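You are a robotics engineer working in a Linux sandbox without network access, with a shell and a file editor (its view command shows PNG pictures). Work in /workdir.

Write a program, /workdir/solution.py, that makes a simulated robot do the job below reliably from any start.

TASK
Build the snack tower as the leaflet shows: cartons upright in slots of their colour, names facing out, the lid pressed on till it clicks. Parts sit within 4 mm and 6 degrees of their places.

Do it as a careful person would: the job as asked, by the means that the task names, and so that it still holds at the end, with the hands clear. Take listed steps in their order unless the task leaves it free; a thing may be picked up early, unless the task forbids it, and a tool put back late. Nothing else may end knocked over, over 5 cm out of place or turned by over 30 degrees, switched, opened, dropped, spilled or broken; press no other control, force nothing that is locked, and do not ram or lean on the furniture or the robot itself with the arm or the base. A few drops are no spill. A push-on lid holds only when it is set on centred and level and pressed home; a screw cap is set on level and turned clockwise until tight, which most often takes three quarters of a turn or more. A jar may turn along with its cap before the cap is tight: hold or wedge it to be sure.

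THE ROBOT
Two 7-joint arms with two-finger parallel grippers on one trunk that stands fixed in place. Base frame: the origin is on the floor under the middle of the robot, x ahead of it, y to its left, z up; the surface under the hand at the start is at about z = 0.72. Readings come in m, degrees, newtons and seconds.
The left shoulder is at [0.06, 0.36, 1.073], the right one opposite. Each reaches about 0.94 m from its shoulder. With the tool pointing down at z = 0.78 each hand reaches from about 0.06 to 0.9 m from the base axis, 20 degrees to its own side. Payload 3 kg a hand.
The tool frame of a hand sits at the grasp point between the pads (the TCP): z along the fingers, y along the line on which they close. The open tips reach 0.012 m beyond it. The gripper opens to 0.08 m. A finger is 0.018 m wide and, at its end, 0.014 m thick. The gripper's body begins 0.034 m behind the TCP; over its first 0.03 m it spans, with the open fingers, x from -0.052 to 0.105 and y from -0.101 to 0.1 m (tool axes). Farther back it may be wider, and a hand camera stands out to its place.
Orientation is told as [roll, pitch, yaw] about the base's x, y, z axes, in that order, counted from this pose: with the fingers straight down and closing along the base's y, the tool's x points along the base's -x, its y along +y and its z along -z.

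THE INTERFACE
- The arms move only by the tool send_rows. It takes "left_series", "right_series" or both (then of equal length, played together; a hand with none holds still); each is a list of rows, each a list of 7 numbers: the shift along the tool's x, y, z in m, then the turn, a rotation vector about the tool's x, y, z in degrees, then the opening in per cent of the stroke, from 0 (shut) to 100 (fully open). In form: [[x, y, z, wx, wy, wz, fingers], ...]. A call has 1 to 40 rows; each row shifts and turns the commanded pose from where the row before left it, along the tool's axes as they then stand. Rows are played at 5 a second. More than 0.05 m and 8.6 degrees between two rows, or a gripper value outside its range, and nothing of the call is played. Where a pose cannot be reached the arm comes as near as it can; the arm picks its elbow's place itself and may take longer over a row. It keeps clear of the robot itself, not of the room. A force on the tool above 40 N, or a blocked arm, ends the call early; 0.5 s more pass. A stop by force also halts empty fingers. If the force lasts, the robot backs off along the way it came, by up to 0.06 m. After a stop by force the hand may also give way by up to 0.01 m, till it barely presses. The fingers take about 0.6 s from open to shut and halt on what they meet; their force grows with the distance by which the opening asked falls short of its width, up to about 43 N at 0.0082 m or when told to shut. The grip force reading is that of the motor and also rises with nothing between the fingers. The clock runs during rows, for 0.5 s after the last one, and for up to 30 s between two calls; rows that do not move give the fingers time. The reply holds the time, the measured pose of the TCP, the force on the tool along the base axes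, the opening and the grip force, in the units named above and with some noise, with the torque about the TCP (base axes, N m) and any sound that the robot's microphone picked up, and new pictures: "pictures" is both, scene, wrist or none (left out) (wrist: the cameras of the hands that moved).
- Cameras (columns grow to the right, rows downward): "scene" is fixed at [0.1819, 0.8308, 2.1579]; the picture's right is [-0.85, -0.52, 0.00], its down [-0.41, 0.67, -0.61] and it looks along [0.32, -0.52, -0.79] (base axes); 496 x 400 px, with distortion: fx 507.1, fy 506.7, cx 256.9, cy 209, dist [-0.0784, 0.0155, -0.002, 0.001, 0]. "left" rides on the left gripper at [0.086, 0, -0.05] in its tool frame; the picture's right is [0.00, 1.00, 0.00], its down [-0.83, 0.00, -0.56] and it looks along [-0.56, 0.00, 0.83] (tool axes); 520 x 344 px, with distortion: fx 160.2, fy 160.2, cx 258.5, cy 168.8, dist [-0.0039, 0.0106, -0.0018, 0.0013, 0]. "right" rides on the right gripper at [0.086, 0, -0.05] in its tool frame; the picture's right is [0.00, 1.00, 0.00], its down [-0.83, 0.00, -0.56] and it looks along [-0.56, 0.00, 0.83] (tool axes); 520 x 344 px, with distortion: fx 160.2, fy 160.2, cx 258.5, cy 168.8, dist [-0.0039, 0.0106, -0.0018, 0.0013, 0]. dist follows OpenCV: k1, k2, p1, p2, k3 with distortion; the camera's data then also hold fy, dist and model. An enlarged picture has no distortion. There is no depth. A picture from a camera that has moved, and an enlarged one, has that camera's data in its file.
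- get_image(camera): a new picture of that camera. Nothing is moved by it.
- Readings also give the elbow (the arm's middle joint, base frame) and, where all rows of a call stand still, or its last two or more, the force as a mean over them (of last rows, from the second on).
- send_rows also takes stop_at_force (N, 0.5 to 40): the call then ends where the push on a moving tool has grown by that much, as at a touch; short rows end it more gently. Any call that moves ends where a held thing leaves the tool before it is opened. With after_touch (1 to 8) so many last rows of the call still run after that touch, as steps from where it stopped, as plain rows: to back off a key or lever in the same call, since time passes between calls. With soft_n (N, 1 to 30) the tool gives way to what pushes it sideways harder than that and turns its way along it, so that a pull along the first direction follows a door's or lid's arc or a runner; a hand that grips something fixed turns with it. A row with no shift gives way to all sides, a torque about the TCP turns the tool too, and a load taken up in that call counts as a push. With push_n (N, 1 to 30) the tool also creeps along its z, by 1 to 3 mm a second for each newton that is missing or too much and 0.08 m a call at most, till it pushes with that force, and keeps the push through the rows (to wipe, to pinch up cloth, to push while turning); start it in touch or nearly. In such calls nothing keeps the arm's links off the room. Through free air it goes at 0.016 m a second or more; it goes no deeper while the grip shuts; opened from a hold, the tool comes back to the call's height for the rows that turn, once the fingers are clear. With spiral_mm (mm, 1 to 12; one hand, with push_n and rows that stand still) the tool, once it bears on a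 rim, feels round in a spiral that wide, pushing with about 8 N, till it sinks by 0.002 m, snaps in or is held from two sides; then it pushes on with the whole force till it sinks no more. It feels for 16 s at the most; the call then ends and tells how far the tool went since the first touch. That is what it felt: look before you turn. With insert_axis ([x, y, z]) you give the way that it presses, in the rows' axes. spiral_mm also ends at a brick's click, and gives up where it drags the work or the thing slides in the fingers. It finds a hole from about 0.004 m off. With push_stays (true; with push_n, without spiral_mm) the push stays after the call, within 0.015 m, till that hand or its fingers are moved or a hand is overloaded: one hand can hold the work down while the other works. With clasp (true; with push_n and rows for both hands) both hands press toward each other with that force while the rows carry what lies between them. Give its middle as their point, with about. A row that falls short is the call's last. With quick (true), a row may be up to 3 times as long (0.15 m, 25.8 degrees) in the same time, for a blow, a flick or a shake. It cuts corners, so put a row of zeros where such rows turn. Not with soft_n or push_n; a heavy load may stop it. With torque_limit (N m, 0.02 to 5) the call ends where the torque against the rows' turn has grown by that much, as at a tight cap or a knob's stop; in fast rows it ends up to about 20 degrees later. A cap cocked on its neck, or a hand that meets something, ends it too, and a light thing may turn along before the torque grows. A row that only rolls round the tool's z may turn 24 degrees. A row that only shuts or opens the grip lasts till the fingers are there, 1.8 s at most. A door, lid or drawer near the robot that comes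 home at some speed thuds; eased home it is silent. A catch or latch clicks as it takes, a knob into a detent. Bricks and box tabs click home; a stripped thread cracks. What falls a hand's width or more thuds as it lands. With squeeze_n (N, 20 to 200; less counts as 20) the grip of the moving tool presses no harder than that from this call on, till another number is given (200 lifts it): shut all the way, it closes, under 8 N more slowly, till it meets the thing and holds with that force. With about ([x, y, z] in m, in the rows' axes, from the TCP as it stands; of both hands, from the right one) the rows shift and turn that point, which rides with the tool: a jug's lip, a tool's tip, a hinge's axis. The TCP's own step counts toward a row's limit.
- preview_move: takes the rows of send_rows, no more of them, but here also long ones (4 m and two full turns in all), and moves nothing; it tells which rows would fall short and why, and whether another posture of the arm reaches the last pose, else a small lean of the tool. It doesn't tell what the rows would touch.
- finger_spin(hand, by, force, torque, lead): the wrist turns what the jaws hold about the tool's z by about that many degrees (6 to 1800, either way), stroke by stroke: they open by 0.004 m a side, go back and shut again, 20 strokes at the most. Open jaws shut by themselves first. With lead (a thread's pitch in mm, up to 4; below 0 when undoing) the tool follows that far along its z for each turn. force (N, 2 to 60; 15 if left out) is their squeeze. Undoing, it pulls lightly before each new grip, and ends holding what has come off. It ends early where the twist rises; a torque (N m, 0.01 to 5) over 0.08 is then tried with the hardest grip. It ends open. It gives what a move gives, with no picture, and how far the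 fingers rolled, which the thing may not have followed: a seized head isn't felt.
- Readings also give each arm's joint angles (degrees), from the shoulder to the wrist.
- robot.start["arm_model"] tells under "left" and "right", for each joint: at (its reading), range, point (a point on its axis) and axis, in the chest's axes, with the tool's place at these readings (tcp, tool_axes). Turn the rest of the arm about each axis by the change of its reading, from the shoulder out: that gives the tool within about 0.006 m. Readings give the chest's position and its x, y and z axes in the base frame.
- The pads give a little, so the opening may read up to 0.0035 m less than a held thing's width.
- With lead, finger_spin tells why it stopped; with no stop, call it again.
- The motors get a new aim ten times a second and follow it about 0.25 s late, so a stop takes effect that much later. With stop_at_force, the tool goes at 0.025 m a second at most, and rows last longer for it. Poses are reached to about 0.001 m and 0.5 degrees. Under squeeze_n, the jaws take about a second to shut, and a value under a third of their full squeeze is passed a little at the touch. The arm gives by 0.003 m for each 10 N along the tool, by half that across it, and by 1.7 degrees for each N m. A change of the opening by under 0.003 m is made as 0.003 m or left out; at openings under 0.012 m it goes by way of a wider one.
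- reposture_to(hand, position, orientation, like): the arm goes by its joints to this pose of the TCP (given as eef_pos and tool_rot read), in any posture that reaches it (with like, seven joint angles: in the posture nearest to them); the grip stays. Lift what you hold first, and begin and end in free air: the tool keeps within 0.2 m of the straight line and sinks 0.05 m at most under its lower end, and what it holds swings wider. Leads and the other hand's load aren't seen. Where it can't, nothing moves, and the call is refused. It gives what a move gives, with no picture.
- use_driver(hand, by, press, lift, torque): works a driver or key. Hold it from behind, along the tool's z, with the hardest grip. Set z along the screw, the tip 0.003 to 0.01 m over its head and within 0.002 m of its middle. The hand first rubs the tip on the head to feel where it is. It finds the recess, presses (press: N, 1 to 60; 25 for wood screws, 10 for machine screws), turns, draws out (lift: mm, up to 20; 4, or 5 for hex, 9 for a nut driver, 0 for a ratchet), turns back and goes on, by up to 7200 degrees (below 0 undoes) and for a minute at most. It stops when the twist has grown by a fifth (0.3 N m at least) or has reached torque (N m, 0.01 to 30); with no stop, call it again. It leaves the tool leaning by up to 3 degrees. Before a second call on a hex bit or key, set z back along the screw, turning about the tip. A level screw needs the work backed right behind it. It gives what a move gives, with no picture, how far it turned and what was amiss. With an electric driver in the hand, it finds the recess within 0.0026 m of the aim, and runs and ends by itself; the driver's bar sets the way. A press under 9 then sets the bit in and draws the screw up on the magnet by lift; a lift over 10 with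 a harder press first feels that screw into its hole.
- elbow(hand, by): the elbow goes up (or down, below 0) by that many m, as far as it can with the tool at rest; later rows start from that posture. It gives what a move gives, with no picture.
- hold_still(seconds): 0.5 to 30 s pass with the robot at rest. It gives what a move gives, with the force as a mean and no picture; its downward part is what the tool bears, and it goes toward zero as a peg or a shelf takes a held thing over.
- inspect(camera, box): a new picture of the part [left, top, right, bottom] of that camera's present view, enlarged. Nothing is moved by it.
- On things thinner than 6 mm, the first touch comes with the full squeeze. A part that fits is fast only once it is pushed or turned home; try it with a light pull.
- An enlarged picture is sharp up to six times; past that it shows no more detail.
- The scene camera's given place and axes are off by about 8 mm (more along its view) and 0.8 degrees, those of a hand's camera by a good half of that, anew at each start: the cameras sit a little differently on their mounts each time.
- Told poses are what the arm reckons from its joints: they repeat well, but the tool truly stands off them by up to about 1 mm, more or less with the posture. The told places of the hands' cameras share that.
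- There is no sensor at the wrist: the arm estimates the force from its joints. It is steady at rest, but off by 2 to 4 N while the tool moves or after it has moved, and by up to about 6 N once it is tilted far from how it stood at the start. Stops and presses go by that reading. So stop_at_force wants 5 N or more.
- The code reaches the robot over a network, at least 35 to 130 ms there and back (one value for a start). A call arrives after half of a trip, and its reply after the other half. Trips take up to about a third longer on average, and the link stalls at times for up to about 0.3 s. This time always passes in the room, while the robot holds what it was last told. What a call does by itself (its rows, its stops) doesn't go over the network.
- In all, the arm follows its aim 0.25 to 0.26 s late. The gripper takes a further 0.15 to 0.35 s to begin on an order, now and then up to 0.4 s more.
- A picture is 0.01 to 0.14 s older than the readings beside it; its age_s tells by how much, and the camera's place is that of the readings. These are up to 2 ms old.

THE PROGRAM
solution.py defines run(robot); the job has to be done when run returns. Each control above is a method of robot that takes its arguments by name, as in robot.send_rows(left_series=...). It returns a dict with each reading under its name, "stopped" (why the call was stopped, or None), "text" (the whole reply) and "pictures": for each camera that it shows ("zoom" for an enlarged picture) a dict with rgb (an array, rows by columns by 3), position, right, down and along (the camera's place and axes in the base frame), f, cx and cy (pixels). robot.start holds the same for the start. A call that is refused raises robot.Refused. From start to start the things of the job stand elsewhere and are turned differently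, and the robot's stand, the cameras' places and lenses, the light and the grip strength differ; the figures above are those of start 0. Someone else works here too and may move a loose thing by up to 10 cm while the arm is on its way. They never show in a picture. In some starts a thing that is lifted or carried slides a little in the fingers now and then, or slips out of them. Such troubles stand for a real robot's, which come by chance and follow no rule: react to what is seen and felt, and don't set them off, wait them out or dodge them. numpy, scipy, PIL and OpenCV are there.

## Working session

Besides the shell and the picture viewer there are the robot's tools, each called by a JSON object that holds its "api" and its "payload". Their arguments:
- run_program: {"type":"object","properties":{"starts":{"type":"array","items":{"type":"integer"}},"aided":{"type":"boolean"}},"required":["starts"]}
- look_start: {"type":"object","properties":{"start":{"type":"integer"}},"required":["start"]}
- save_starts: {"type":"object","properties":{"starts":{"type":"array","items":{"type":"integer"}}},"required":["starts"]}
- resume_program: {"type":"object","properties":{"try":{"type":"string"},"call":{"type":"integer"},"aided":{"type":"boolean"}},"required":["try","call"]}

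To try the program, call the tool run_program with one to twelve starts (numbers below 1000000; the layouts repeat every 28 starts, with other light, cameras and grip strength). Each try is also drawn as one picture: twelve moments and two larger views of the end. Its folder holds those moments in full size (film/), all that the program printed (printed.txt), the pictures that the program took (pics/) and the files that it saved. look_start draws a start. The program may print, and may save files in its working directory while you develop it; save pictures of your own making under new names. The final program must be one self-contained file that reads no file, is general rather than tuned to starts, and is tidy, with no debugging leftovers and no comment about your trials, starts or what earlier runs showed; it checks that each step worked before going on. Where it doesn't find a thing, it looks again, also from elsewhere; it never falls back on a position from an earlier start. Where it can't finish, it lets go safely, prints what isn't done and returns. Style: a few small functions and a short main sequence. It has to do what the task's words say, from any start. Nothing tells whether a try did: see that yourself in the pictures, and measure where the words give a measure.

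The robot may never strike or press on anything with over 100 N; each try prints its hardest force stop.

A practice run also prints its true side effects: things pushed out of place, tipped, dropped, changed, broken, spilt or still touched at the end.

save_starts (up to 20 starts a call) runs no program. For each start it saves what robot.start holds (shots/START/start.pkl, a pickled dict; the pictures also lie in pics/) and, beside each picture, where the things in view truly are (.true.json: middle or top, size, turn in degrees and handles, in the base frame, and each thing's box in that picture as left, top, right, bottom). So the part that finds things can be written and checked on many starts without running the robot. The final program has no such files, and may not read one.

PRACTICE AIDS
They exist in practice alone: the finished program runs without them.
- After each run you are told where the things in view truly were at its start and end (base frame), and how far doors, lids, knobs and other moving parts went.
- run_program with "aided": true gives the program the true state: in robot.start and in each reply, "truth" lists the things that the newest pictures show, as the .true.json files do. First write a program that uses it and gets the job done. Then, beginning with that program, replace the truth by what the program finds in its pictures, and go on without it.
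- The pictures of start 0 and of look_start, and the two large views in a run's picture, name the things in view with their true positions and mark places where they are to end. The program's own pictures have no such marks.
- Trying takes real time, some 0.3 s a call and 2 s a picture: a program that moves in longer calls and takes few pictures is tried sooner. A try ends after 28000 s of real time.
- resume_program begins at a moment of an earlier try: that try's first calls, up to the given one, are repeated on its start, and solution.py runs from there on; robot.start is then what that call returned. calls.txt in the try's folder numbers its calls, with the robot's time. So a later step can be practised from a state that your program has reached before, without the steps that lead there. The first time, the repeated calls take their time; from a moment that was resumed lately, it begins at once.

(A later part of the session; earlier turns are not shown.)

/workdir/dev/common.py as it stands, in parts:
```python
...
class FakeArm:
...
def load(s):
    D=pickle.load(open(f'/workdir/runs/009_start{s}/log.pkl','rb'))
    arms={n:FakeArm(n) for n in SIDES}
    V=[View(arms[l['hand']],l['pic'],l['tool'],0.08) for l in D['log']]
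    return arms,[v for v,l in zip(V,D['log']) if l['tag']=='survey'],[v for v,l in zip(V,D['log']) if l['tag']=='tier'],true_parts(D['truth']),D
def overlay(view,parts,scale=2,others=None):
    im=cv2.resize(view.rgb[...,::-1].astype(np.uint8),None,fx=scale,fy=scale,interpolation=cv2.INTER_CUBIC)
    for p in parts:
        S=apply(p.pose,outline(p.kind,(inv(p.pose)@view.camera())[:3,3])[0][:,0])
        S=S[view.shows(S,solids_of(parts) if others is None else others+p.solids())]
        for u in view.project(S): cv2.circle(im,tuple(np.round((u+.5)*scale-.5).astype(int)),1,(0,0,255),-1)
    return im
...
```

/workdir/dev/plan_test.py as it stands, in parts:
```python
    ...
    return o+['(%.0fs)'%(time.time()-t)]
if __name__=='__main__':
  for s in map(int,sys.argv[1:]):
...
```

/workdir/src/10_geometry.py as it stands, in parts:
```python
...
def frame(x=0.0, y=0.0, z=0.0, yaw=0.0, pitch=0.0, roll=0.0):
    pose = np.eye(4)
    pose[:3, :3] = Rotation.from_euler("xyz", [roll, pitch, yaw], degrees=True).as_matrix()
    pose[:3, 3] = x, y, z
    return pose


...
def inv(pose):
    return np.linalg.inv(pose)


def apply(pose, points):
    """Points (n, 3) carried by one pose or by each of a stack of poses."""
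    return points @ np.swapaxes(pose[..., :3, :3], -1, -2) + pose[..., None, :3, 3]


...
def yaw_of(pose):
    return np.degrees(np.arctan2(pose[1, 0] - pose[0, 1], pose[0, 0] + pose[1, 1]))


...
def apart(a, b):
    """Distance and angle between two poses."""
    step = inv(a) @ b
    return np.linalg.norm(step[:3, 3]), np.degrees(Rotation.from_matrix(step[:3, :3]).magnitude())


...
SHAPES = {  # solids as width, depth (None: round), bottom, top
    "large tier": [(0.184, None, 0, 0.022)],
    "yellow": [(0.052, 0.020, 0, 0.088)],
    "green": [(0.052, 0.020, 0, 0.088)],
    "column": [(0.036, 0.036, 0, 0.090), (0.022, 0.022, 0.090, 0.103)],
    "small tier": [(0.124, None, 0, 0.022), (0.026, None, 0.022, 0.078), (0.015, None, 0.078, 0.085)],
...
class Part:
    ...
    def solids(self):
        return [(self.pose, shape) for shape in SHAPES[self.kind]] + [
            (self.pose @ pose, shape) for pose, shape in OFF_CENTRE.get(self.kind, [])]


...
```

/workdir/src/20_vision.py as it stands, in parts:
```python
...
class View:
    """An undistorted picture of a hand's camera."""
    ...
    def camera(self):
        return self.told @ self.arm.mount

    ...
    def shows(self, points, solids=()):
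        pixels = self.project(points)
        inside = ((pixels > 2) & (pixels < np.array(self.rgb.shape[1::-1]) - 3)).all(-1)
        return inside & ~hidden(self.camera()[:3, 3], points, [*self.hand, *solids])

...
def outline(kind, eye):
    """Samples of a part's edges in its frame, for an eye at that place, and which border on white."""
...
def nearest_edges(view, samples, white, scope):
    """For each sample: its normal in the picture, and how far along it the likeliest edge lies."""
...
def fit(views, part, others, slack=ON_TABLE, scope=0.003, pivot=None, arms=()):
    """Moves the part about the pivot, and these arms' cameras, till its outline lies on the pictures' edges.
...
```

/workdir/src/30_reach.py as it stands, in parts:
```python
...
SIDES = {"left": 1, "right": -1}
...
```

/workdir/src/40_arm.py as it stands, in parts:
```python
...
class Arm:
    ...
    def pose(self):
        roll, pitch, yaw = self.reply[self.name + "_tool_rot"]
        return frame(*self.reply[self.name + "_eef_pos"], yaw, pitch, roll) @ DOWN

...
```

```bash
cd /workdir && cat src/60_job.py dev/trace.py dev/common.py
```

```text
# ---------------------------------------------------------------- the job

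HOVER = 0.045
OVERVIEW = [(0.52, 0.28, 0), (0.6, 0.06, 0), (0.75, 0.08, -150), (0.8, 0.3, -180)]  # x, y, yaw of the left hand
ANYTHING = [(frame(), (4, 4, 0, 0.99))]  # the space in which things on the table may be
IN_HAND = np.array([0.005, 0.0007, 0.005, 0.01, 0.12, 0.04])
IN_SEAT = np.array([0.003, 0.003, 0.003, 0.04, 0.04, 0.08])


class Surprise(Exception):
    """Things are not as they were last seen."""


class Stuck(Exception):
    """The job can't go on."""


class Job:
    def __init__(self, robot):
        self.arms = {side: Arm(robot, name) for name, side in SIDES.items()}
        self.scene = None

    def call_up(self, side):
        """The arm of that side, with the other one out of its way."""
        other = self.arms[-side]
        if apart(other.aim, other.home)[0] > 0.02:
            other.travel(other.home, self.scene.solids() if self.scene else ANYTHING)
        return self.arms[side]

    # ------------------------------------------------------------ looking

    def overview(self, shift=0.0):
        views = []
        for side in sorted(self.arms, key=lambda side: -apart(self.arms[side].aim, self.arms[side].home)[0]):
            arm = self.call_up(side)
            arm.opening = 0.08
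            for x, y, yaw in OVERVIEW:
                arm.travel(frame(x - abs(shift) / 2, side * (y + shift), 1.04, side * yaw) @ DOWN, ANYTHING)
                views.append(arm.look())
            arm.grey = table_grey(views[-len(OVERVIEW):]) if arm.grey is None else arm.grey
        return views

    def calibrate(self, views):
        """Finds the large tier, and by it how the cameras truly sit."""
        arms = list(self.arms.values())
        for tier, _ in candidates(views, "large tier", 5, []):
            if fit(views, tier, [], scope=0.008, arms=arms) > 0.45:
                return tier
            for arm in arms:
                arm.mount = np.eye(4)
        return None

    def first_survey(self):
        views, parts = [], []
        for shift in (0, 0.08, -0.08):
            views += self.overview(shift)
            if parts or (parts := [tier] if (tier := self.calibrate(views)) else []):
                if not complete(views, parts):
                    break
        else:
            raise Stuck("not found: " + ", ".join(complete(views, parts) if parts else ["large tier"]))
        self.scene = Scene(parts)
        tier = self.scene.one("large tier")
        parts.append(Part("stand", raised(self.scene.one("topper").pose, -0.006)))
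        for side in (views[-1].arm.side, -views[-1].arm.side):
            arm = self.call_up(side)
            for yaw in (-140, -60, 20):
                pose = frame(*tier.pose[:2, 3], 0.94, side * yaw) @ DOWN @ frame(x=-0.03)
                pose = within_reach(side, [pose], 0.01)[0]
                if clearance(side, pose[None], arm.balls(), self.scene.solids())[0] > 0.02:
                    arm.travel(pose, self.scene.solids())
                    views.append(arm.look())
        if fit(views, tier, solids_of(parts, tier), arms=list(self.arms.values())) < 0.6:
            self.survey()
        else:
            face_bow(views, tier, solids_of(parts, tier))
            self.update(views)

    def update(self, views):
        """Measures every part anew, and searches for those that have left their places; names the missing."""
        scene, parts = self.scene, self.scene.parts
        parts[:] = [part for part in parts if part.kind not in ORDER or self.confirm(views, part)]
        missing = complete(views, parts)
        for part in scene.loose(CARTONS):
            read_name(views, part, solids_of(parts))
        return missing

    def survey(self):
        views = []
        for shift in (0, 0.08, -0.08):
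            views += self.overview(shift)
            if not (missing := self.update(views)):
                return
        raise Stuck("not found: " + ", ".join(missing))

    def confirm(self, views, part):
        """Whether the part is still about where it was; if so, its pose is refined."""
        trial = Part(part.kind, part.pose)
        share = fit(views, trial, solids_of(self.scene.parts, part), LEANING if part.kind == "topper" else ON_TABLE)
        if share > 0.5:
            change = trial.pose @ inv(part.pose)
            for moved in self.scene.built() if part in self.scene.built() else [part]:
                moved.pose = change @ moved.pose
        return not share <= 0.5

    def check_around(self, view, *but):
        """Raises Surprise if a part near the hand is not where it was."""
        for part in self.scene.loose(ORDER):
            if part not in but and apart(part.pose, view.told)[0] < 0.33:
                if fit([view], Part(part.kind, part.pose), solids_of(self.scene.parts, part), ON_TABLE / 5, 0.002) < 0.25:
                    raise Surprise(f"a {part.kind} is not where it was")

    def vantage(self, arm, poses, points):
        """Of the poses that the arm can take, the first from which it sees most of the points."""
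        poses = np.array(poses)
        solids = self.scene.solids(arm.load)
        free = np.isfinite(strain(arm.side, poses)) & (clearance(arm.side, poses, arm.balls(), solids) > 0.012)
        seen = []
        for pose in poses:
            load = Part(arm.load.kind, pose @ inv(arm.hold)).solids() if arm.load else []
            seen.append(arm.view_from(pose).shows(points, solids + load).mean())
        return poses[np.argmax(free * (1 + np.minimum(seen, 0.8 * np.max(seen * free))))]

    def study(self, part):
        """Reads a carton's faces from close by."""
        width, depth, _, height = SHAPES[part.kind][0]
        face = np.array(list(product((-0.3 * width, 0.3 * width), [-depth / 2], (0.25 * height, 0.6 * height))))
        for turn in (0, 180) * 2:
            side = 1 if part.pose[1, 3] > -0.05 else -1
            arm, pose = self.call_up(side), part.pose @ frame(yaw=turn)
            poses = [pose @ frame(x, -out, z, 90 + yaw) @ DOWN for z in (0.14, 0.18, 0.24) for out in (0.03, 0.08)
                     for x in (0, -0.05, 0.05) for yaw in (0, 50, -50)]
            arm.travel(self.vantage(arm, poses, apply(pose, face)), self.scene.solids())
            view = arm.look()
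            if not self.confirm([view], part):
                raise Surprise(f"a {part.kind} is not where it was")
            if read_name([view], part, self.scene.solids()):
                return
        raise Stuck(f"the name on a {part.kind} carton can't be read")

    # ------------------------------------------------------------ handling

    def reach_for(self, move):
        """Comes over the part, measures it once more and goes down around it."""
        arm, part = self.call_up(move.grip.side), move.part
        arm.opening = move.grip.width + PICK_PLAY * (part.kind != "large tier")
        arm.travel(raised(part.pose @ move.grip.hold, HOVER), self.scene.solids())
        view = arm.look()
        if not self.confirm([view], part):
            raise Surprise(f"the {part.kind} is not where it was")
        self.check_around(view, part)
        goal = part.pose @ move.grip.hold
        arm.slide(raised(goal, HOVER))
        if not arm.slide(goal, 0.005, stop_at_force=9):
            arm.slide(raised(arm.aim, HOVER))
            raise Surprise(f"the hand met something on its way to the {part.kind}")
        return arm

    def slide_tier(self, move):
        """Spreads the fingers in the large tier's socket and draws it over the table."""
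        arm, tier = self.reach_for(move), move.part
        arm.fingers(0.012, squeeze_n=200)
        arm.slide(move.end @ move.grip.hold, 0.005, stop_at_force=25)
        arm.fingers(0)
        tier.pose = upright(arm.pose() @ inv(move.grip.hold), TABLE)
        arm.slide(raised(arm.aim, 0.09))
        if not fit([arm.look()], tier, solids_of(self.scene.parts, tier), scope=0.007) > 0.6:
            raise Surprise("the large tier did not follow")

    def take(self, move):
        arm, part = self.reach_for(move), move.part
        arm.fingers(0, squeeze_n=20 if part.kind in CARTONS else 200)
        arm.load, arm.hold = part, move.grip.hold
        if not arm.holds():
            raise Surprise(f"the fingers missed the {part.kind}")
        return arm

    def measure_load(self, arm):
        """Looks how the part sits in the fingers."""
        part, view = arm.load, arm.look()
        if not arm.holds():
            raise Surprise(f"the {part.kind} slipped out")
        nominal, others = part.pose, solids_of(self.scene.parts, part)
        share = fit([view], part, others, IN_HAND, pivot=arm.pose())
        if share > 0.5:
            arm.hold = inv(part.pose) @ arm.pose()
        else:
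            part.pose = nominal
        return view

    def put_down(self, arm, move):
        """Stands the part on the table."""
        arm.travel(raised(move.end @ arm.hold, 0.025), self.scene.solids(arm.load))
        self.check_around(self.measure_load(arm), move.part)
        end = upright(move.end @ move.grip.hold @ inv(arm.hold), TABLE)
        arm.slide(raised(end @ arm.hold, 0.02))
        arm.slide(raised(end @ arm.hold, -0.0005), 0.004, stop_at_force=7)
        self.let_go(arm, move.grip.width + PICK_PLAY)
        move.part.pose = upright(move.part.pose, TABLE)
        if not self.confirm([arm.look()], move.part):
            raise Surprise(f"the {move.part.kind} does not stand where it was set down")

    def put_in(self, arm, move):
        """Sets the part into its seat in the tower."""
        part, scene = move.part, self.scene
        holder_kind, _, depth = STEPS[part.kind]
        holder = scene.one(holder_kind)
        seat = inv(holder.pose) @ move.end
        high = raised(move.end @ arm.hold, SHAPES[part.kind][0][3] + 0.008 if part.kind in CARTONS else depth + 0.025)
        poses = [frame(yaw=turn) @ frame(x=out) @ frame(yaw=-turn) @ raised(high, rise) for out in (0, 0.09, 0.13)
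                 for rise in (0, 0.03) for turn in range(0, 360, 30) if out or not turn]
        points = apply(holder.pose, outline(holder_kind, np.ones(3))[0][:, 0])
        first = self.vantage(arm, poses, points) if part.kind in ("small tier", "lid") else high
        arm.travel(first, scene.solids(part))
        for look in range(2):
            view = self.measure_load(arm)
            if (look == 0 or part.kind not in ("small tier", "lid")) and not self.confirm([view], holder):
                raise Surprise(f"the {holder_kind} is not where it was")
            goal = holder.pose @ seat @ arm.hold
            arm.travel(raised(goal, max(arm.aim[2, 3] - goal[2, 3], depth + 0.008)), scene.solids(part))
            arm.slide(raised(goal, depth + 0.008), 0.005, stop_at_force=9)
        arm.slide(raised(goal, 0.001 * (part.kind == "lid")), 0.003, stop_at_force=7)
        if arm.pose()[2, 3] - goal[2, 3] > 0.004:
            raise Surprise(f"the {part.kind} did not go in")
        if part.kind == "lid":
            self.press(arm, goal)
        self.let_go(arm, move.grip.width + RELEASE_PLAY)
        part.pose, part.seat = holder.pose @ seat, move.seat
        trial = Part(part.kind, part.pose)
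        share = fit([arm.look()], trial, solids_of(scene.parts, part), IN_SEAT)
        off, angle = apart(trial.pose, part.pose)
        if not share > 0.5 or off > 0.004 or angle > 6:
            raise Surprise(f"the {part.kind} does not sit right")

    def press(self, arm, goal):
        """Presses the lid harder and harder till it clicks."""
        rest = arm.force()
        for depth in np.arange(0, 0.016, 0.001):
            arm.play([raised(goal, -depth)] * 2)
            if arm.heard or arm.force() - rest > 31:
                break
        arm.slide(goal)
        if not arm.heard:
            raise Stuck("the lid did not click")

    def let_go(self, arm, opening):
        arm.load.pose = arm.pose() @ inv(arm.hold)
        arm.load = None
        arm.fingers(opening)
        arm.slide(raised(arm.aim, HOVER), 0.01)

    def carry_out(self, move):
        if move.cost == np.inf:
            raise Stuck("no way to grip the next part")
        arm = self.take(move)
        (self.put_down if move.seat is None else self.put_in)(arm, move)

    # ------------------------------------------------------------ the steps

    def place_tier(self):
        move, in_way = self.scene.tier_move()
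        for part in in_way:
            self.carry_out(self.scene.aside(part, None, move.end, move.part.solids()))
        if move.part:
            self.slide_tier(move)

    def fill(self, kind):
        while self.scene.open_seats(kind):
            for part in self.scene.loose([kind]):
                if not part.read:
                    self.study(part)
            self.carry_out(self.scene.rescue(kind) or self.scene.next_move(kind))

    def recover(self):
        for arm in self.arms.values():
            if arm.load and arm.holds():
                raise Stuck("still holding " + arm.load.kind)
            arm.load = None
        self.survey()

    def withdraw(self):
        for arm in self.arms.values():
            arm.travel(arm.home, self.scene.solids() if self.scene else ANYTHING)


def run(robot):
    job = Job(robot)
    try:
        job.first_survey()
        for _ in range(6):
            try:
                if len(job.scene.built()) == 1:
                    job.place_tier()
                for kind in STEPS:
                    job.fill(kind)
                print("The tower is built.")
                break
            except Surprise as surprise:
                print(surprise)
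                job.recover()
    except Stuck as reason:
        print("Not done:", reason)
    job.withdraw()


# ======== development logger
import pickle, time, traceback
_F=open('log.txt','w');_V=[];_T={};_R=[None]
_KIND={'large':'large tier','yellow':'yellow','green':'green','gold':'column','small':'small tier','purple':'purple','round':'lid','pink':'topper'}
def _log(*a): print('%6.1f'%_R[0].clock,*a,file=_F,flush=True)
def _p(P):
    t=np.degrees(np.arccos(np.clip(abs(P[2,2]),0,1)))
    return '(%.4f %.4f %.4f y%.1f t%.1f)'%(*P[:3,3],yaw_of(P),t)
def _d(a,b):
    s=inv(a)@b;return '[%.1f %.1f %.1f | %.1f %.1f %.1f]'%(*(s[:3,3]*1000),*Rotation.from_matrix(s[:3,:3]).as_rotvec(degrees=True))
class _Robot:
    def __init__(s,r): s.r=r;s.start=r.start;s.clock=0;s.truth=None;s.n=0
    def __getattr__(s,k):
        def call(**kw):
            r=getattr(s.r,k)(**kw);s.clock=r.get('clock',s.clock);s.n+=1
            if r.get('truth'): s.truth=r['truth']
            if k=='send_rows':
                n='left' if 'left_series' in kw else 'right'
                if r['stopped'] or r.get('heard') or abs(np.array(r[n+'_ft_force'])).max()>6: _log('    !call',s.n,n,'stopped:',r['stopped'],'heard:',r.get('heard'),'F',r[n+'_ft_force'],r[n+'_eef_pos'],'gap',r[n+'_finger_gap'])
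            return r
        return call
_look=Arm.look
def _look2(self,*a,**k):
    v=_look(self,*a,**k);v.n=len(_V)
    _V.append(dict(arm=self.name,rgb=v.rgb.astype(np.uint8),told=v.told,focal=v.focal,middle=v.middle,tool=self.pose(),gap=self.gap(),mount=self.mount,truth=_R[0].truth,call=_R[0].n,
        parts=[(p.kind,p.pose,p.seat) for p in _T['job'].scene.parts] if _T['job'].scene else []))
    _log('  view',v.n,'call',_R[0].n,self.name,_p(self.pose()@DOWN),'gap',self.gap(),'aimerr',_d(self.aim,self.pose()));return v
Arm.look=_look2
_fit=fit
def fit(views,part,others,*a,**k):
    before=part.pose;r=_fit(views,part,others,*a,**k);who=traceback.extract_stack(limit=2)[0].name
    if who=='check_around' and not r<.4 or len(views)>3 and r>.6 and who in('find','confirm'): return r
    tr=''
    if _R[0].truth and part.kind in ORDER:
        c=apply(part.pose,np.array([[0,-.009*(part.kind=='large tier'),(SHAPES[part.kind][-1][3] if part.kind!='topper' else .109)/2]]))[0]
        T=[t for t in _R[0].truth if _KIND.get(t['name'].split()[0])==part.kind]
        if T: t=min(T,key=lambda t:np.linalg.norm(t['centre']-c));tr='ERR %s yaw %.0f tilt %s'%(((c-t['centre'])*1000).round(1),wrap(yaw_of(part.pose)-t['yaw']),t.get('tilt'))
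    _log('    fit',who,part.kind,'%.2f'%r,_d(before,part.pose),tr);return r
def _wrap(name):
    f=getattr(Job,name)
    def g(self,*a,**k):
        _T['job']=self;m=[x for x in a if isinstance(x,Move) and x.part]
        _log(name,*(['%s cost %.1f side %d tilt %.0f w%.0f'%(m[0].part.kind,m[0].cost,m[0].grip.side,np.degrees(np.arccos(-m[0].grip.hold[2,2])),m[0].grip.width*1000),_p(m[0].part.pose),'->',m[0].seat,_p(m[0].end)] if m and name in('take','slide_tier') else []),'call',_R[0].n)
        try: return f(self,*a,**k)
        except (Surprise,Stuck) as e:
            if not getattr(e,'told',0): e.told=1;_log('RAISED',type(e).__name__,e)
            raise
    setattr(Job,name,g)
for _n in 'first_survey survey take slide_tier put_in put_down study press recover withdraw'.split(): _wrap(_n)
_run=run
def run(robot):
    _R[0]=_Robot(robot);t=time.time()
    try: _run(_R[0])
    except Exception: _log(traceback.format_exc());print(traceback.format_exc()[-600:])
    print('real %.0fs cpu %.0fs views %d'%(time.time()-t,time.process_time(),len(_V)))
    for v in _V: v['rgb']=cv2.imencode('.jpg',v['rgb'],[1,97,cv2.IMWRITE_JPEG_SAMPLING_FACTOR,cv2.IMWRITE_JPEG_SAMPLING_FACTOR_444])[1]
    pickle.dump(dict(views=_V,grey={a.name:a.grey for a in _T['job'].arms.values()},mount={a.name:a.mount for a in _T['job'].arms.values()}),open('log.pkl','wb'))
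import pickle,glob,sys,time
for f in sorted(glob.glob('/workdir/src/[1-5]*.py')): exec(compile(open(f).read(),f,'exec'))
KIND={'large':'large tier','yellow':'yellow','green':'green','gold':'column','small':'small tier','purple':'purple','round':'lid','pink':'topper'}
STARTS=[1,2,3,5,6,7,8,9,10,11,12,13]
class FakeArm:
    def __init__(s,n): s.name=n;s.mount=np.eye(4);s.side=SIDES[n];s.grey=np.ones(3)
def true_parts(T):
    P=[]
    for t in T:
        k=KIND.get(t['name'].split()[0])
        if not k: continue
        p=frame(*t['centre'][:2],t['centre'][2]-t['size'][2]/2 if t['centre'][2]>0.775 else TABLE,t['yaw'])
        if k=='large tier': p=p@frame(y=0.009)
        P.append(Part(k,p))
    return P
def load(s):
    D=pickle.load(open(f'/workdir/runs/009_start{s}/log.pkl','rb'))
    arms={n:FakeArm(n) for n in SIDES}
    V=[View(arms[l['hand']],l['pic'],l['tool'],0.08) for l in D['log']]
    return arms,[v for v,l in zip(V,D['log']) if l['tag']=='survey'],[v for v,l in zip(V,D['log']) if l['tag']=='tier'],true_parts(D['truth']),D
def overlay(view,parts,scale=2,others=None):
    im=cv2.resize(view.rgb[...,::-1].astype(np.uint8),None,fx=scale,fy=scale,interpolation=cv2.INTER_CUBIC)
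    for p in parts:
        S=apply(p.pose,outline(p.kind,(inv(p.pose)@view.camera())[:3,3])[0][:,0])
        S=S[view.shows(S,solids_of(parts) if others is None else others+p.solids())]
        for u in view.project(S): cv2.circle(im,tuple(np.round((u+.5)*scale-.5).astype(int)),1,(0,0,255),-1)
    return im
COL={'yellow':(0,200,255),'green':(0,140,0),'purple':(200,60,160),'column':(0,120,180),'topper':(150,100,255),'rack':(0,0,255)}
def draw(parts,scale=620,label=''):
    im=np.full((int(.62*scale),int(.92*scale),3),255,np.uint8)
    for p in parts:
        for pose,(w,d,b,t) in p.solids():
            X=np.array([(i*w/2,j*d/2,z) for i in(1,-1) for j in(1,-1) for z in(b,t)]) if d else ring(w/2,t)[:,0]
            X=apply(pose,X);U=cv2.convexHull(np.int32(np.c_[(.37-X[:,1])*scale,(1.05-X[:,0])*scale]))
            cv2.polylines(im,[U],True,COL.get(p.kind,(90,90,90)),2 if p.seat is None else 1)
    cv2.putText(im,label,(5,20),0,.6,(0,0,0),1);cv2.rectangle(im,(0,0),im.shape[1::-1],(0,0,0),2)
    return im
```

```bash
cd /workdir && cat runs/011_start12/log.txt | tail -30; ls runs/011_start12 runs | head -40
cat > dev/lv.py <<'E'
# load logged views
from common import *
def logged(run):
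    D=pickle.load(open(f'/workdir/runs/{run}/log.pkl','rb'))
    arms={n:FakeArm(n) for n in SIDES}
    for n in arms: arms[n].mount=D['mount'][n];arms[n].grey=D['grey'][n]
    V=[]
    for v in D['views']:
        t=v['told'];rgb=cv2.imdecode(v['rgb'],1)
        pic=dict(rgb=rgb,f=v['focal'],cx=v['middle'][0],cy=v['middle'][1],position=t[:3,3],right=t[:3,0],down=t[:3,1],along=t[:3,2])
        w=View(arms[v['arm']],pic,v['tool'],v['gap']);w.tool=v['tool'];w.gap=v['gap'];w.truth=v['truth'];w.call=v['call']
        w.parts=[]
        for k,p,s in v['parts']:
            q=Part(k,p);q.seat=s;w.parts.append(q)
        V.append(w)
    return V
if __name__=='__main__':
    V=logged(sys.argv[1]);sc=float(sys.argv[2]);ims=[]
    for i in sys.argv[3:]:
        v=V[int(i)];im=overlay(v,v.parts,sc);cv2.putText(im,i,(5,20),0,.7,(255,0,0),2);ims.append(im)
    n=1 if len(ims)==1 else 2
    while len(ims)%n: ims.append(ims[0]*0)
    cv2.imwrite('/workdir/o.png',np.vstack([np.hstack(ims[i:i+n]) for i in range(0,len(ims),n)]))
E
cd dev && python3 lv.py 011_start12 2 15; python3 -c "
from lv import *
V=logged('011_start12');print(V[15].rgb.shape,V[15].focal)"
```

```text
  13.3   view 2 call 7 left (0.7496 0.0804 1.0399 y-150.1 t0.2) gap 0.08 aimerr [-0.1 -0.4 0.1 | 0.1 -0.1 0.1]
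  15.8   view 3 call 9 left (0.8006 0.3001 1.0400 y-179.9 t0.2) gap 0.08 aimerr [0.5 -0.1 0.0 | -0.1 0.2 -0.1]
  25.4   view 4 call 12 right (0.5205 -0.2797 1.0403 y0.0 t0.1) gap 0.08 aimerr [-0.4 0.2 -0.2 | 0.0 0.1 0.0]
  27.8   view 5 call 14 right (0.6004 -0.0598 1.0397 y0.0 t0.1) gap 0.08 aimerr [-0.3 0.2 0.2 | 0.1 0.1 -0.0]
  32.6   view 6 call 16 right (0.7503 -0.0797 1.0398 y150.3 t0.2) gap 0.08 aimerr [0.1 -0.3 0.1 | -0.1 0.0 -0.2]
  35.2   view 7 call 18 right (0.7997 -0.3002 1.0396 y179.9 t0.1) gap 0.08 aimerr [-0.2 0.2 0.3 | 0.1 0.1 0.1]
  35.2     fit calibrate large tier 0.83 [-1.3 -1.3 0.0 | 0.0 0.0 0.4] ERR [13.8 -6.1  0. ] yaw 119 tilt 0
  35.2     fit find topper 0.54 [3.2 2.3 0.0 | 0.0 0.0 -0.0] ERR [-1.6  1.9  0.5] yaw -174 tilt 1
  46.3   view 8 call 20 right (0.7176 0.0295 0.9403 y140.0 t0.3) gap 0.08 aimerr [-0.0 0.0 -0.2 | 0.1 0.1 -0.0]
  49.3   view 9 call 22 right (0.7444 0.0298 0.9397 y60.1 t0.1) gap 0.08 aimerr [-0.3 -0.2 0.2 | -0.0 -0.1 -0.1]
  52.3   view 10 call 24 right (0.7618 -0.0039 0.9399 y-20.1 t0.2) gap 0.08 aimerr [-0.1 -0.2 0.1 | -0.1 -0.1 0.1]
  65.1   view 11 call 27 left (0.7182 -0.0083 0.9399 y-139.9 t0.1) gap 0.08 aimerr [0.7 -0.2 0.1 | -0.1 -0.1 -0.1]
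  68.1   view 12 call 29 left (0.7528 -0.0133 0.9398 y-59.9 t0.3) gap 0.08 aimerr [0.4 0.5 0.2 | -0.2 0.0 -0.1]
  71.1   view 13 call 31 left (0.7691 0.0215 0.9404 y20.1 t0.2) gap 0.08 aimerr [-0.5 0.7 -0.3 | 0.2 0.1 -0.1]
  71.1     fit first_survey large tier 0.86 [-0.7 0.1 0.0 | 0.0 0.0 -0.0] ERR [13.2 -6.4  0. ] yaw 119 tilt 0
  71.1 take yellow cost 0.0 side 1 tilt 0 w20 (0.4930 -0.1650 0.7200 y176.8 t0.0) -> 0 (0.6753 0.0038 0.7260 y-84.6 t0.0) call 31
  83.4   view 14 call 33 left (0.4930 -0.1648 0.8416 y176.7 t0.1) gap 0.0316 aimerr [-0.0 -0.2 -0.5 | -0.0 0.1 0.1]
  83.4     fit confirm yellow 0.90 [-0.8 0.1 0.0 | 0.0 0.0 -1.8] ERR [-0.2  0.8  0. ] yaw 0 tilt 0
  88.9 put_in call 36
  93.5   view 15 call 38 left (0.6759 0.0038 0.8973 y-84.8 t0.1) gap 0.018 aimerr [-0.0 0.4 0.5 | -0.1 -0.1 0.2]
  93.5     fit measure_load yellow 0.98 [12.8 -0.3 -5.5 | 0.0 -2.9 1.9] ERR [  0.5 -10.9  -3.2] yaw 2 tilt 0
  93.5     fit confirm large tier 0.93 [0.7 0.2 0.0 | 0.0 0.0 -0.1] ERR [-0.7 -0.6  0. ] yaw -1 tilt 0
  98.1   view 16 call 41 left (0.6757 0.0119 0.8311 y-86.5 t2.8) gap 0.018 aimerr [-0.1 0.2 0.7 | -0.0 -0.1 -0.1]
  98.1     fit measure_load yellow 0.91 [1.3 -1.0 -0.7 | -0.3 -0.4 -0.8] ERR [ -0.9 -12.   -4.6] yaw 2 tilt 3
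  98.1     fit confirm large tier 0.89 [0.6 -0.6 0.0 | 0.0 0.0 -0.1] ERR [-1.2 -1.2  0. ] yaw -1 tilt 0
 102.3     !call 44 left stopped: stopped in row 6 (left hand): the force on the tool changed by as much as was asked; the commanded pose now lies on the row's line, as far along as the tool got heard: None F [0.9, 0.8, 1.5] [0.6752, 0.0123, 0.8189] gap 0.018
 102.3 RAISED Surprise the yellow did not go in
 102.3 recover call 44
 102.3 RAISED Stuck still holding yellow
 102.3 withdraw call 44
runs:
002_start0
003_start0
004_start0
005_start0
006_start4
007_start1
008_start4
009_start1
009_start10
009_start11
009_start12
009_start13
009_start2
009_start3
009_start5
009_start6
009_start7
009_start8
009_start9
010_start8
011_start12

runs/011_start12:
calls.txt
film
film.png
log.pkl
log.txt
pics
printed.txt
solution.py
(347, 520, 3) 162.9Traceback (most recent call last):
  File "/workdir/dev/lv.py", line 20, in <module>
    v=V[int(i)];im=overlay(v,v.parts,sc);cv2.putText(im,i,(5,20),0,.7,(255,0,0),2);ims.append(im)
                   ~~~~~~~^^^^^^^^^^^^^^
  File "/workdir/dev/common.py", line 24, in overlay
    S=apply(p.pose,outline(p.kind,(inv(p.pose)@view.camera())[:3,3])[0][:,0])
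                   ~~~~~~~^^^^^^^^^^^^^^^^^^^^^^^^^^^^^^^^^^^^^^^^^^
  File "/workdir/src/20_vision.py", line 118, in outline
    samples = np.concatenate(edges)
ValueError: need at least one array to concatenate
```

View /workdir/o.png

```text
The path /workdir/o.png does not exist. Please provide a valid path.
```

```bash
cd /workdir/dev && sed -i "s/^    for p in parts:\n        S=/X/" common.py && python3 - <<'E'
s=open('common.py').read()
s=s.replace("    for p in parts:\n        S=apply","    for p in parts:\n        if p.kind=='leaflet': continue\n        S=apply")
open('common.py','w').write(s)
E
python3 lv.py 011_start12 2.5 15
```

```text
(no output)
```

View /workdir/o.png

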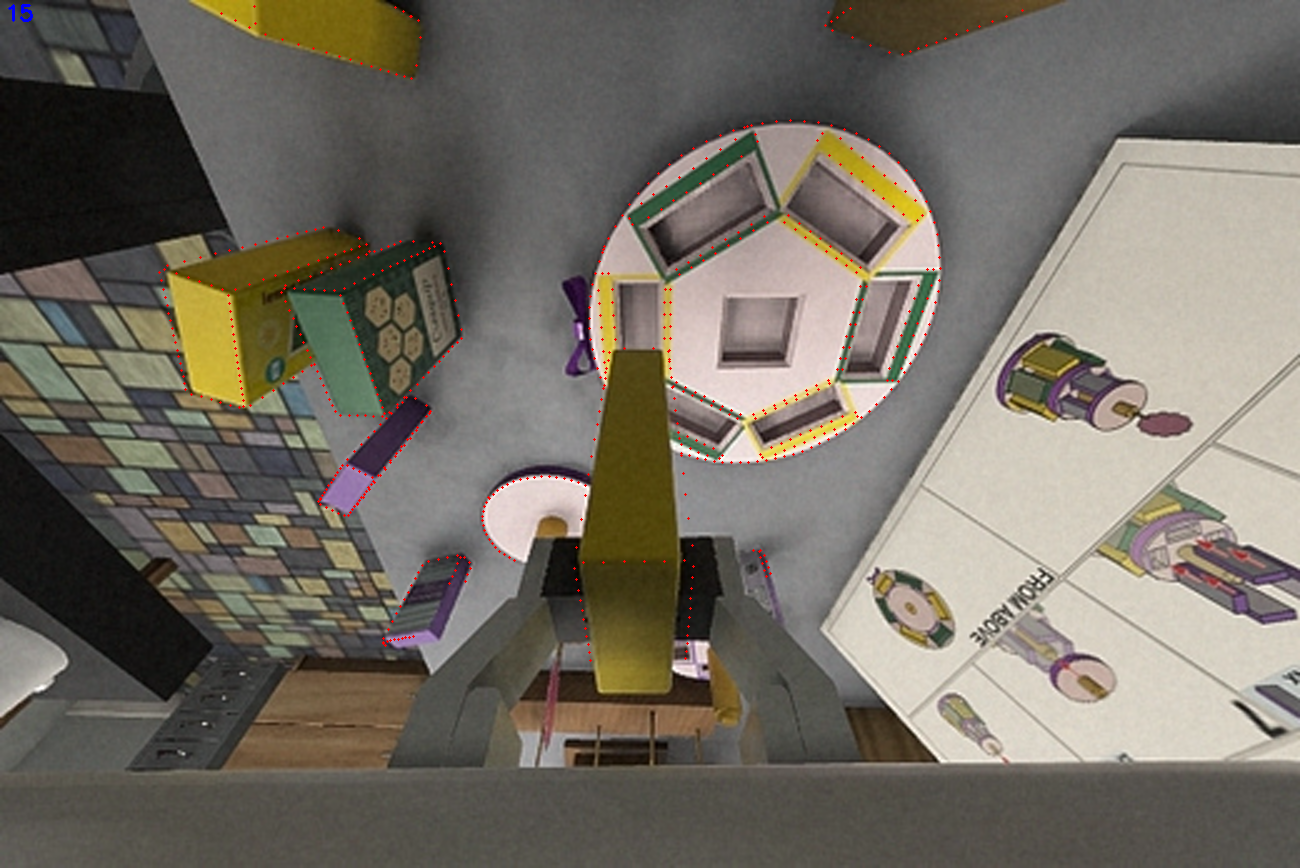

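```bash
cd /workdir/dev && python3 - <<'E'
from lv import *
V=logged('011_start12')
for t in V[15].truth: print(t['name'],t['size'],end='; ')
print()
for n in ('left','right'):
    m=[v.arm.mount for v in V if v.arm.name==n][0];print(n,m[:3,3]*1000,Rotation.from_matrix(m[:3,:3]).as_rotvec(degrees=True))
# edge residuals per edge in view 14, 15
def show(v,part):
    S,w=outline(part.kind,(inv(part.pose)@v.camera())[:3,3])
    seen=v.shows(apply(part.pose,S[:,0]),part.solids());S=S[seen]
    loc=apply(inv(v.camera())@part.pose,S[:,0])
    n,miss=nearest_edges(v,apply(part.pose,S),w[seen],np.maximum(0.002*v.focal/loc[:,2],.8))
    for s,nn,m,l in zip(S[:,0],n,miss,loc): print((s*1000).round(0),(nn*m*l[2]/v.focal*1000).round(1),end=' ; ')
    print()
for i in (14,):
    v=V[i];p=min([p for p in v.parts if p.kind=='yellow'],key=lambda p:apart(p.pose,v.tool)[0])
    fit([v],p,[])
    show(v,p)
E
python3 lv.py 011_start12 2.5 14
```

```text
large round tier [0.181, 0.201, 0.022]; yellow wafer carton [0.052, 0.02, 0.088]; green cracker carton [0.052, 0.02, 0.088]; yellow wafer carton [0.052, 0.02, 0.088]; green cracker carton [0.052, 0.02, 0.088]; yellow wafer carton [0.052, 0.02, 0.088]; green cracker carton [0.052, 0.02, 0.088]; gold square column [0.036, 0.036, 0.103]; small round tier [0.122, 0.124, 0.085]; purple sweet carton [0.038, 0.016, 0.07]; purple sweet carton [0.038, 0.016, 0.07]; purple sweet carton [0.038, 0.016, 0.07]; purple sweet carton [0.038, 0.016, 0.07]; pink thank-you topper [0.062, 0.005, 0.109]; round lid with gold knob [0.108, 0.108, 0.036]; banknote on a skewer [0.065, 0.004, 0.246]; 
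left [ 2.8403598   3.58558815 -1.37128539] [0.12625817 0.53130612 0.83054012]
right [-4.18433363 -1.85465773  3.91275402] [ 0.18257967  0.62064586 -0.23156259]
[24. 10. 88.] [-0.3 -0. ] ; [21. 10. 88.] [-0.2 -0. ] ; [18. 10. 88.] [-0.2 -0. ] ; [15. 10. 88.] [-0.1 -0. ] ; [12. 10. 88.] [-0.1 -0. ] ; [ 9. 10. 88.] [-0.1 -0. ] ; [ 6. 10. 88.] [-0. -0.] ; [ 3. 10. 88.] [0. 0.] ; [ 0. 10. 88.] [0.1 0. ] ; [-3. 10. 88.] [-0.1 -0. ] ; [-6. 10. 88.] [-0.1 -0. ] ; [-9. 10. 88.] [-0.2 -0. ] ; [-12.  10.  88.] [-0. -0.] ; [-15.  10.  88.] [0.2 0. ] ; [-18.  10.  88.] [-0. -0.] ; [-21.  10.  88.] [-0.2 -0. ] ; [-24.  10.  88.] [-0.2 -0. ] ; [26. -8. 88.] [ 0.  -0.5] ; [26. -5. 88.] [-0.   1.3] ; [26. -2. 88.] [ 0.  -0.6] ; [26.  2. 88.] [ 0.  -0.6] ; [26.  5. 88.] [ 0.  -0.8] ; [26.  8. 88.] [ 0.  -0.4] ; [-24. -10.  88.] [ 0.3 -0. ] ; [-21. -10.  88.] [ 0. -0.] ; [-18. -10.  88.] [ 0.1 -0. ] ; [-15. -10.  88.] [ 0.1 -0. ] ; [-12. -10.  88.] [ 0.1 -0. ] ; [ -9. -10.  88.] [ 0. -0.] ; [ -6. -10.  88.] [ 0. -0.] ; [ -3. -10.  88.] [ 0.1 -0. ] ; [  0. -10.  88.] [ 0.1 -0. ] ; [  3. -10.  88.] [ 0.1 -0. ] ; [  6. -10.  88.] [ 0.1 -0. ] ; [  9. -10.  88.] [-0.  0.] ; [ 12. -10.  88.] [ 0. -0.] ; [ 15. -10.  88.] [ 0.2 -0. ] ; [ 18. -10.  88.] [ 0.2 -0. ] ; [ 21. -10.  88.] [ 0.2 -0. ] ; [ 24. -10.  88.] [ 0.3 -0. ] ; [-26.   8.  88.] [ 0.  -0.1] ; [-26.   5.  88.] [-0.  0.] ; [-26.   2.  88.] [ 0. -0.] ; [-26.  -2.  88.] [ 0. -0.] ; [-26.  -5.  88.] [ 0.  -0.1] ; [-26.  -8.  88.] [ 0.  -0.1] ; [-26.   5.   0.] [-0.   0.6] ; [-26.  -5.   0.] [-0.   0.6] ; [26. 10. 85.] [ 0.1 -0. ] ; [ 26. -10.  85.] [-0.1 -0. ] ; [-26. -10.   3.] [0.7 0.1] ; [-26. -10.   9.] [0.8 0.1] ; [-26. -10.  16.] [-0.2 -0. ] ; [-26. -10.  22.] [0. 0.] ; [-26. -10.  28.] [-0. -0.] ; [-26. -10.  35.] [0. 0.] ; [-26.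 -10.  41.] [0.2 0. ] ; [-26. -10.  47.] [0.3 0.1] ; [-26. -10.  53.] [0.1 0. ] ; [-26. -10.  60.] [0.2 0. ] ; [-26. -10.  66.] [0.2 0. ] ; [-26. -10.  72.] [0.3 0. ] ; [-26. -10.  79.] [0.3 0. ] ; [-26. -10.  85.] [0.4 0.1] ; [-26.  10.   3.] [-1.1  0.2] ; [-26.  10.   9.] [-0.9  0.1] ; [-26.  10.  16.] [-1.   0.1] ; [-26.  10.  22.] [-1.2  0.2] ; [-26.  10.  28.] [-1.4  0.2] ; [-26.  10.  35.] [-0.2  0. ] ; [-26.  10.  41.] [-0.1  0. ] ; [-26.  10.  47.] [-0.2  0. ] ; [-26.  10.  53.] [-0.1  0. ] ; [-26.  10.  60.] [-0.2  0. ] ; [-26.  10.  66.] [-0.3  0. ] ; [-26.  10.  72.] [-0.1  0. ] ; [-26.  10.  79.] [-0.1  0. ] ; [-26.  10.  85.] [-0.1  0. ] ; 
```

View /workdir/o.png

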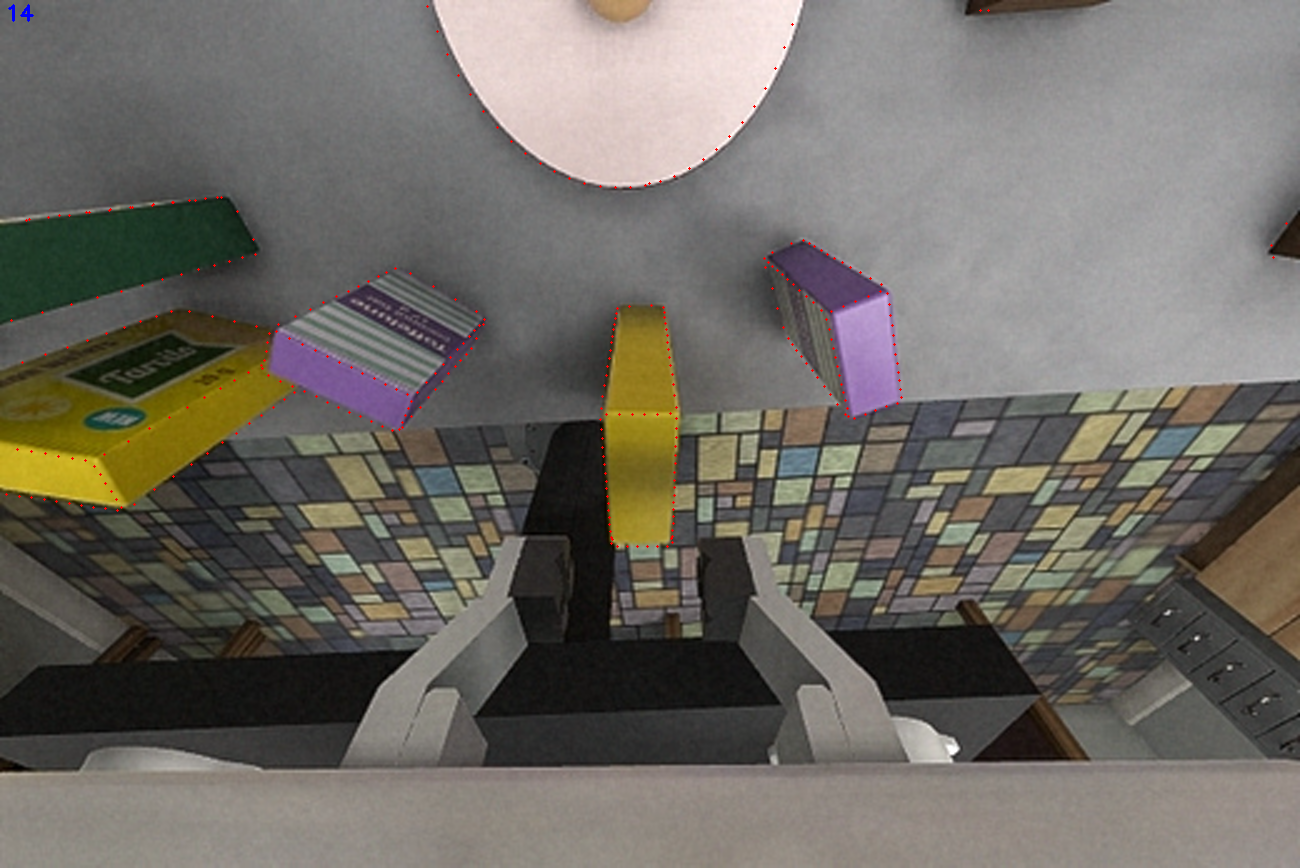

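```bash
cd /workdir/dev && python3 - <<'E'
from lv import *
V=logged('011_start12')
IN_HAND = np.array([0.005, 0.0015, 0.005, 0.01, 0.12, 0.04])
def _d(a,b):
    s=inv(a)@b;return '[%.1f %.1f %.1f | %.1f %.1f %.1f]'%(*(s[:3,3]*1000),*Rotation.from_matrix(s[:3,:3]).as_rotvec(degrees=True))
v=V[15];p0=min([p for p in v.parts if p.kind=='yellow'],key=lambda p:apart(p.pose,v.tool)[0])
hold=inv(p0.pose)@v.tool
for v in V[15:17]:
  p0=Part('yellow',v.tool@inv(hold))
  t=max([t for t in v.truth if t['name'].startswith('yellow')],key=lambda t:t['centre'][2]);print(t['centre'],t['yaw'],t.get('tilt'),t['size'],apply(p0.pose,np.array([[0,0,.044]])),yaw_of(p0.pose))
  for d in (.017,.0175,.018,.0185,.019,.02):
    SHAPES['yellow']=[(.052,d,0,.088)]
    p=Part('yellow',p0.pose);s=fit([v],p,[],IN_HAND,pivot=v.tool);print(d,round(s,2),_d(p0.pose@frame(z=.076),p.pose@frame(z=.076)))
E
```

```text
[0.676, 0.004, 0.863] -85.0 0 [0.052, 0.02, 0.088] [[0.67596068 0.00374944 0.8653001 ]] -84.7999127334931
0.017 0.93 [0.0 -0.8 -0.2 | 0.2 -0.7 -0.3]
0.0175 0.96 [1.5 -1.0 -1.6 | 0.2 -0.1 -0.5]
0.018 0.92 [3.1 -1.1 -2.3 | 0.2 -1.0 -0.5]
0.0185 0.94 [4.7 -1.2 -3.5 | 0.1 -1.1 -0.7]
0.019 0.92 [6.2 -1.3 -4.4 | 0.1 -1.6 -0.7]
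0.02 0.94 [9.2 -1.6 -6.1 | 0.1 -2.7 -1.0]
[0.676, 0.014, 0.797] -87.0 3 [0.052, 0.02, 0.088] [[0.67560457 0.01346028 0.7991382 ]] -86.5
0.017 0.91 [0.2 -1.0 -0.3 | 0.3 -0.3 -0.0]
0.0175 0.89 [1.3 -1.4 -1.4 | 0.3 0.2 -0.9]
0.018 0.83 [2.8 -1.3 -2.8 | 0.3 0.7 -0.7]
0.0185 0.85 [4.0 -1.5 -4.2 | 0.3 1.1 -1.0]
0.019 0.85 [5.2 -1.5 -5.7 | 0.2 1.9 -0.7]
0.02 0.73 [7.9 -1.7 -8.6 | 0.1 3.1 -0.7]
```

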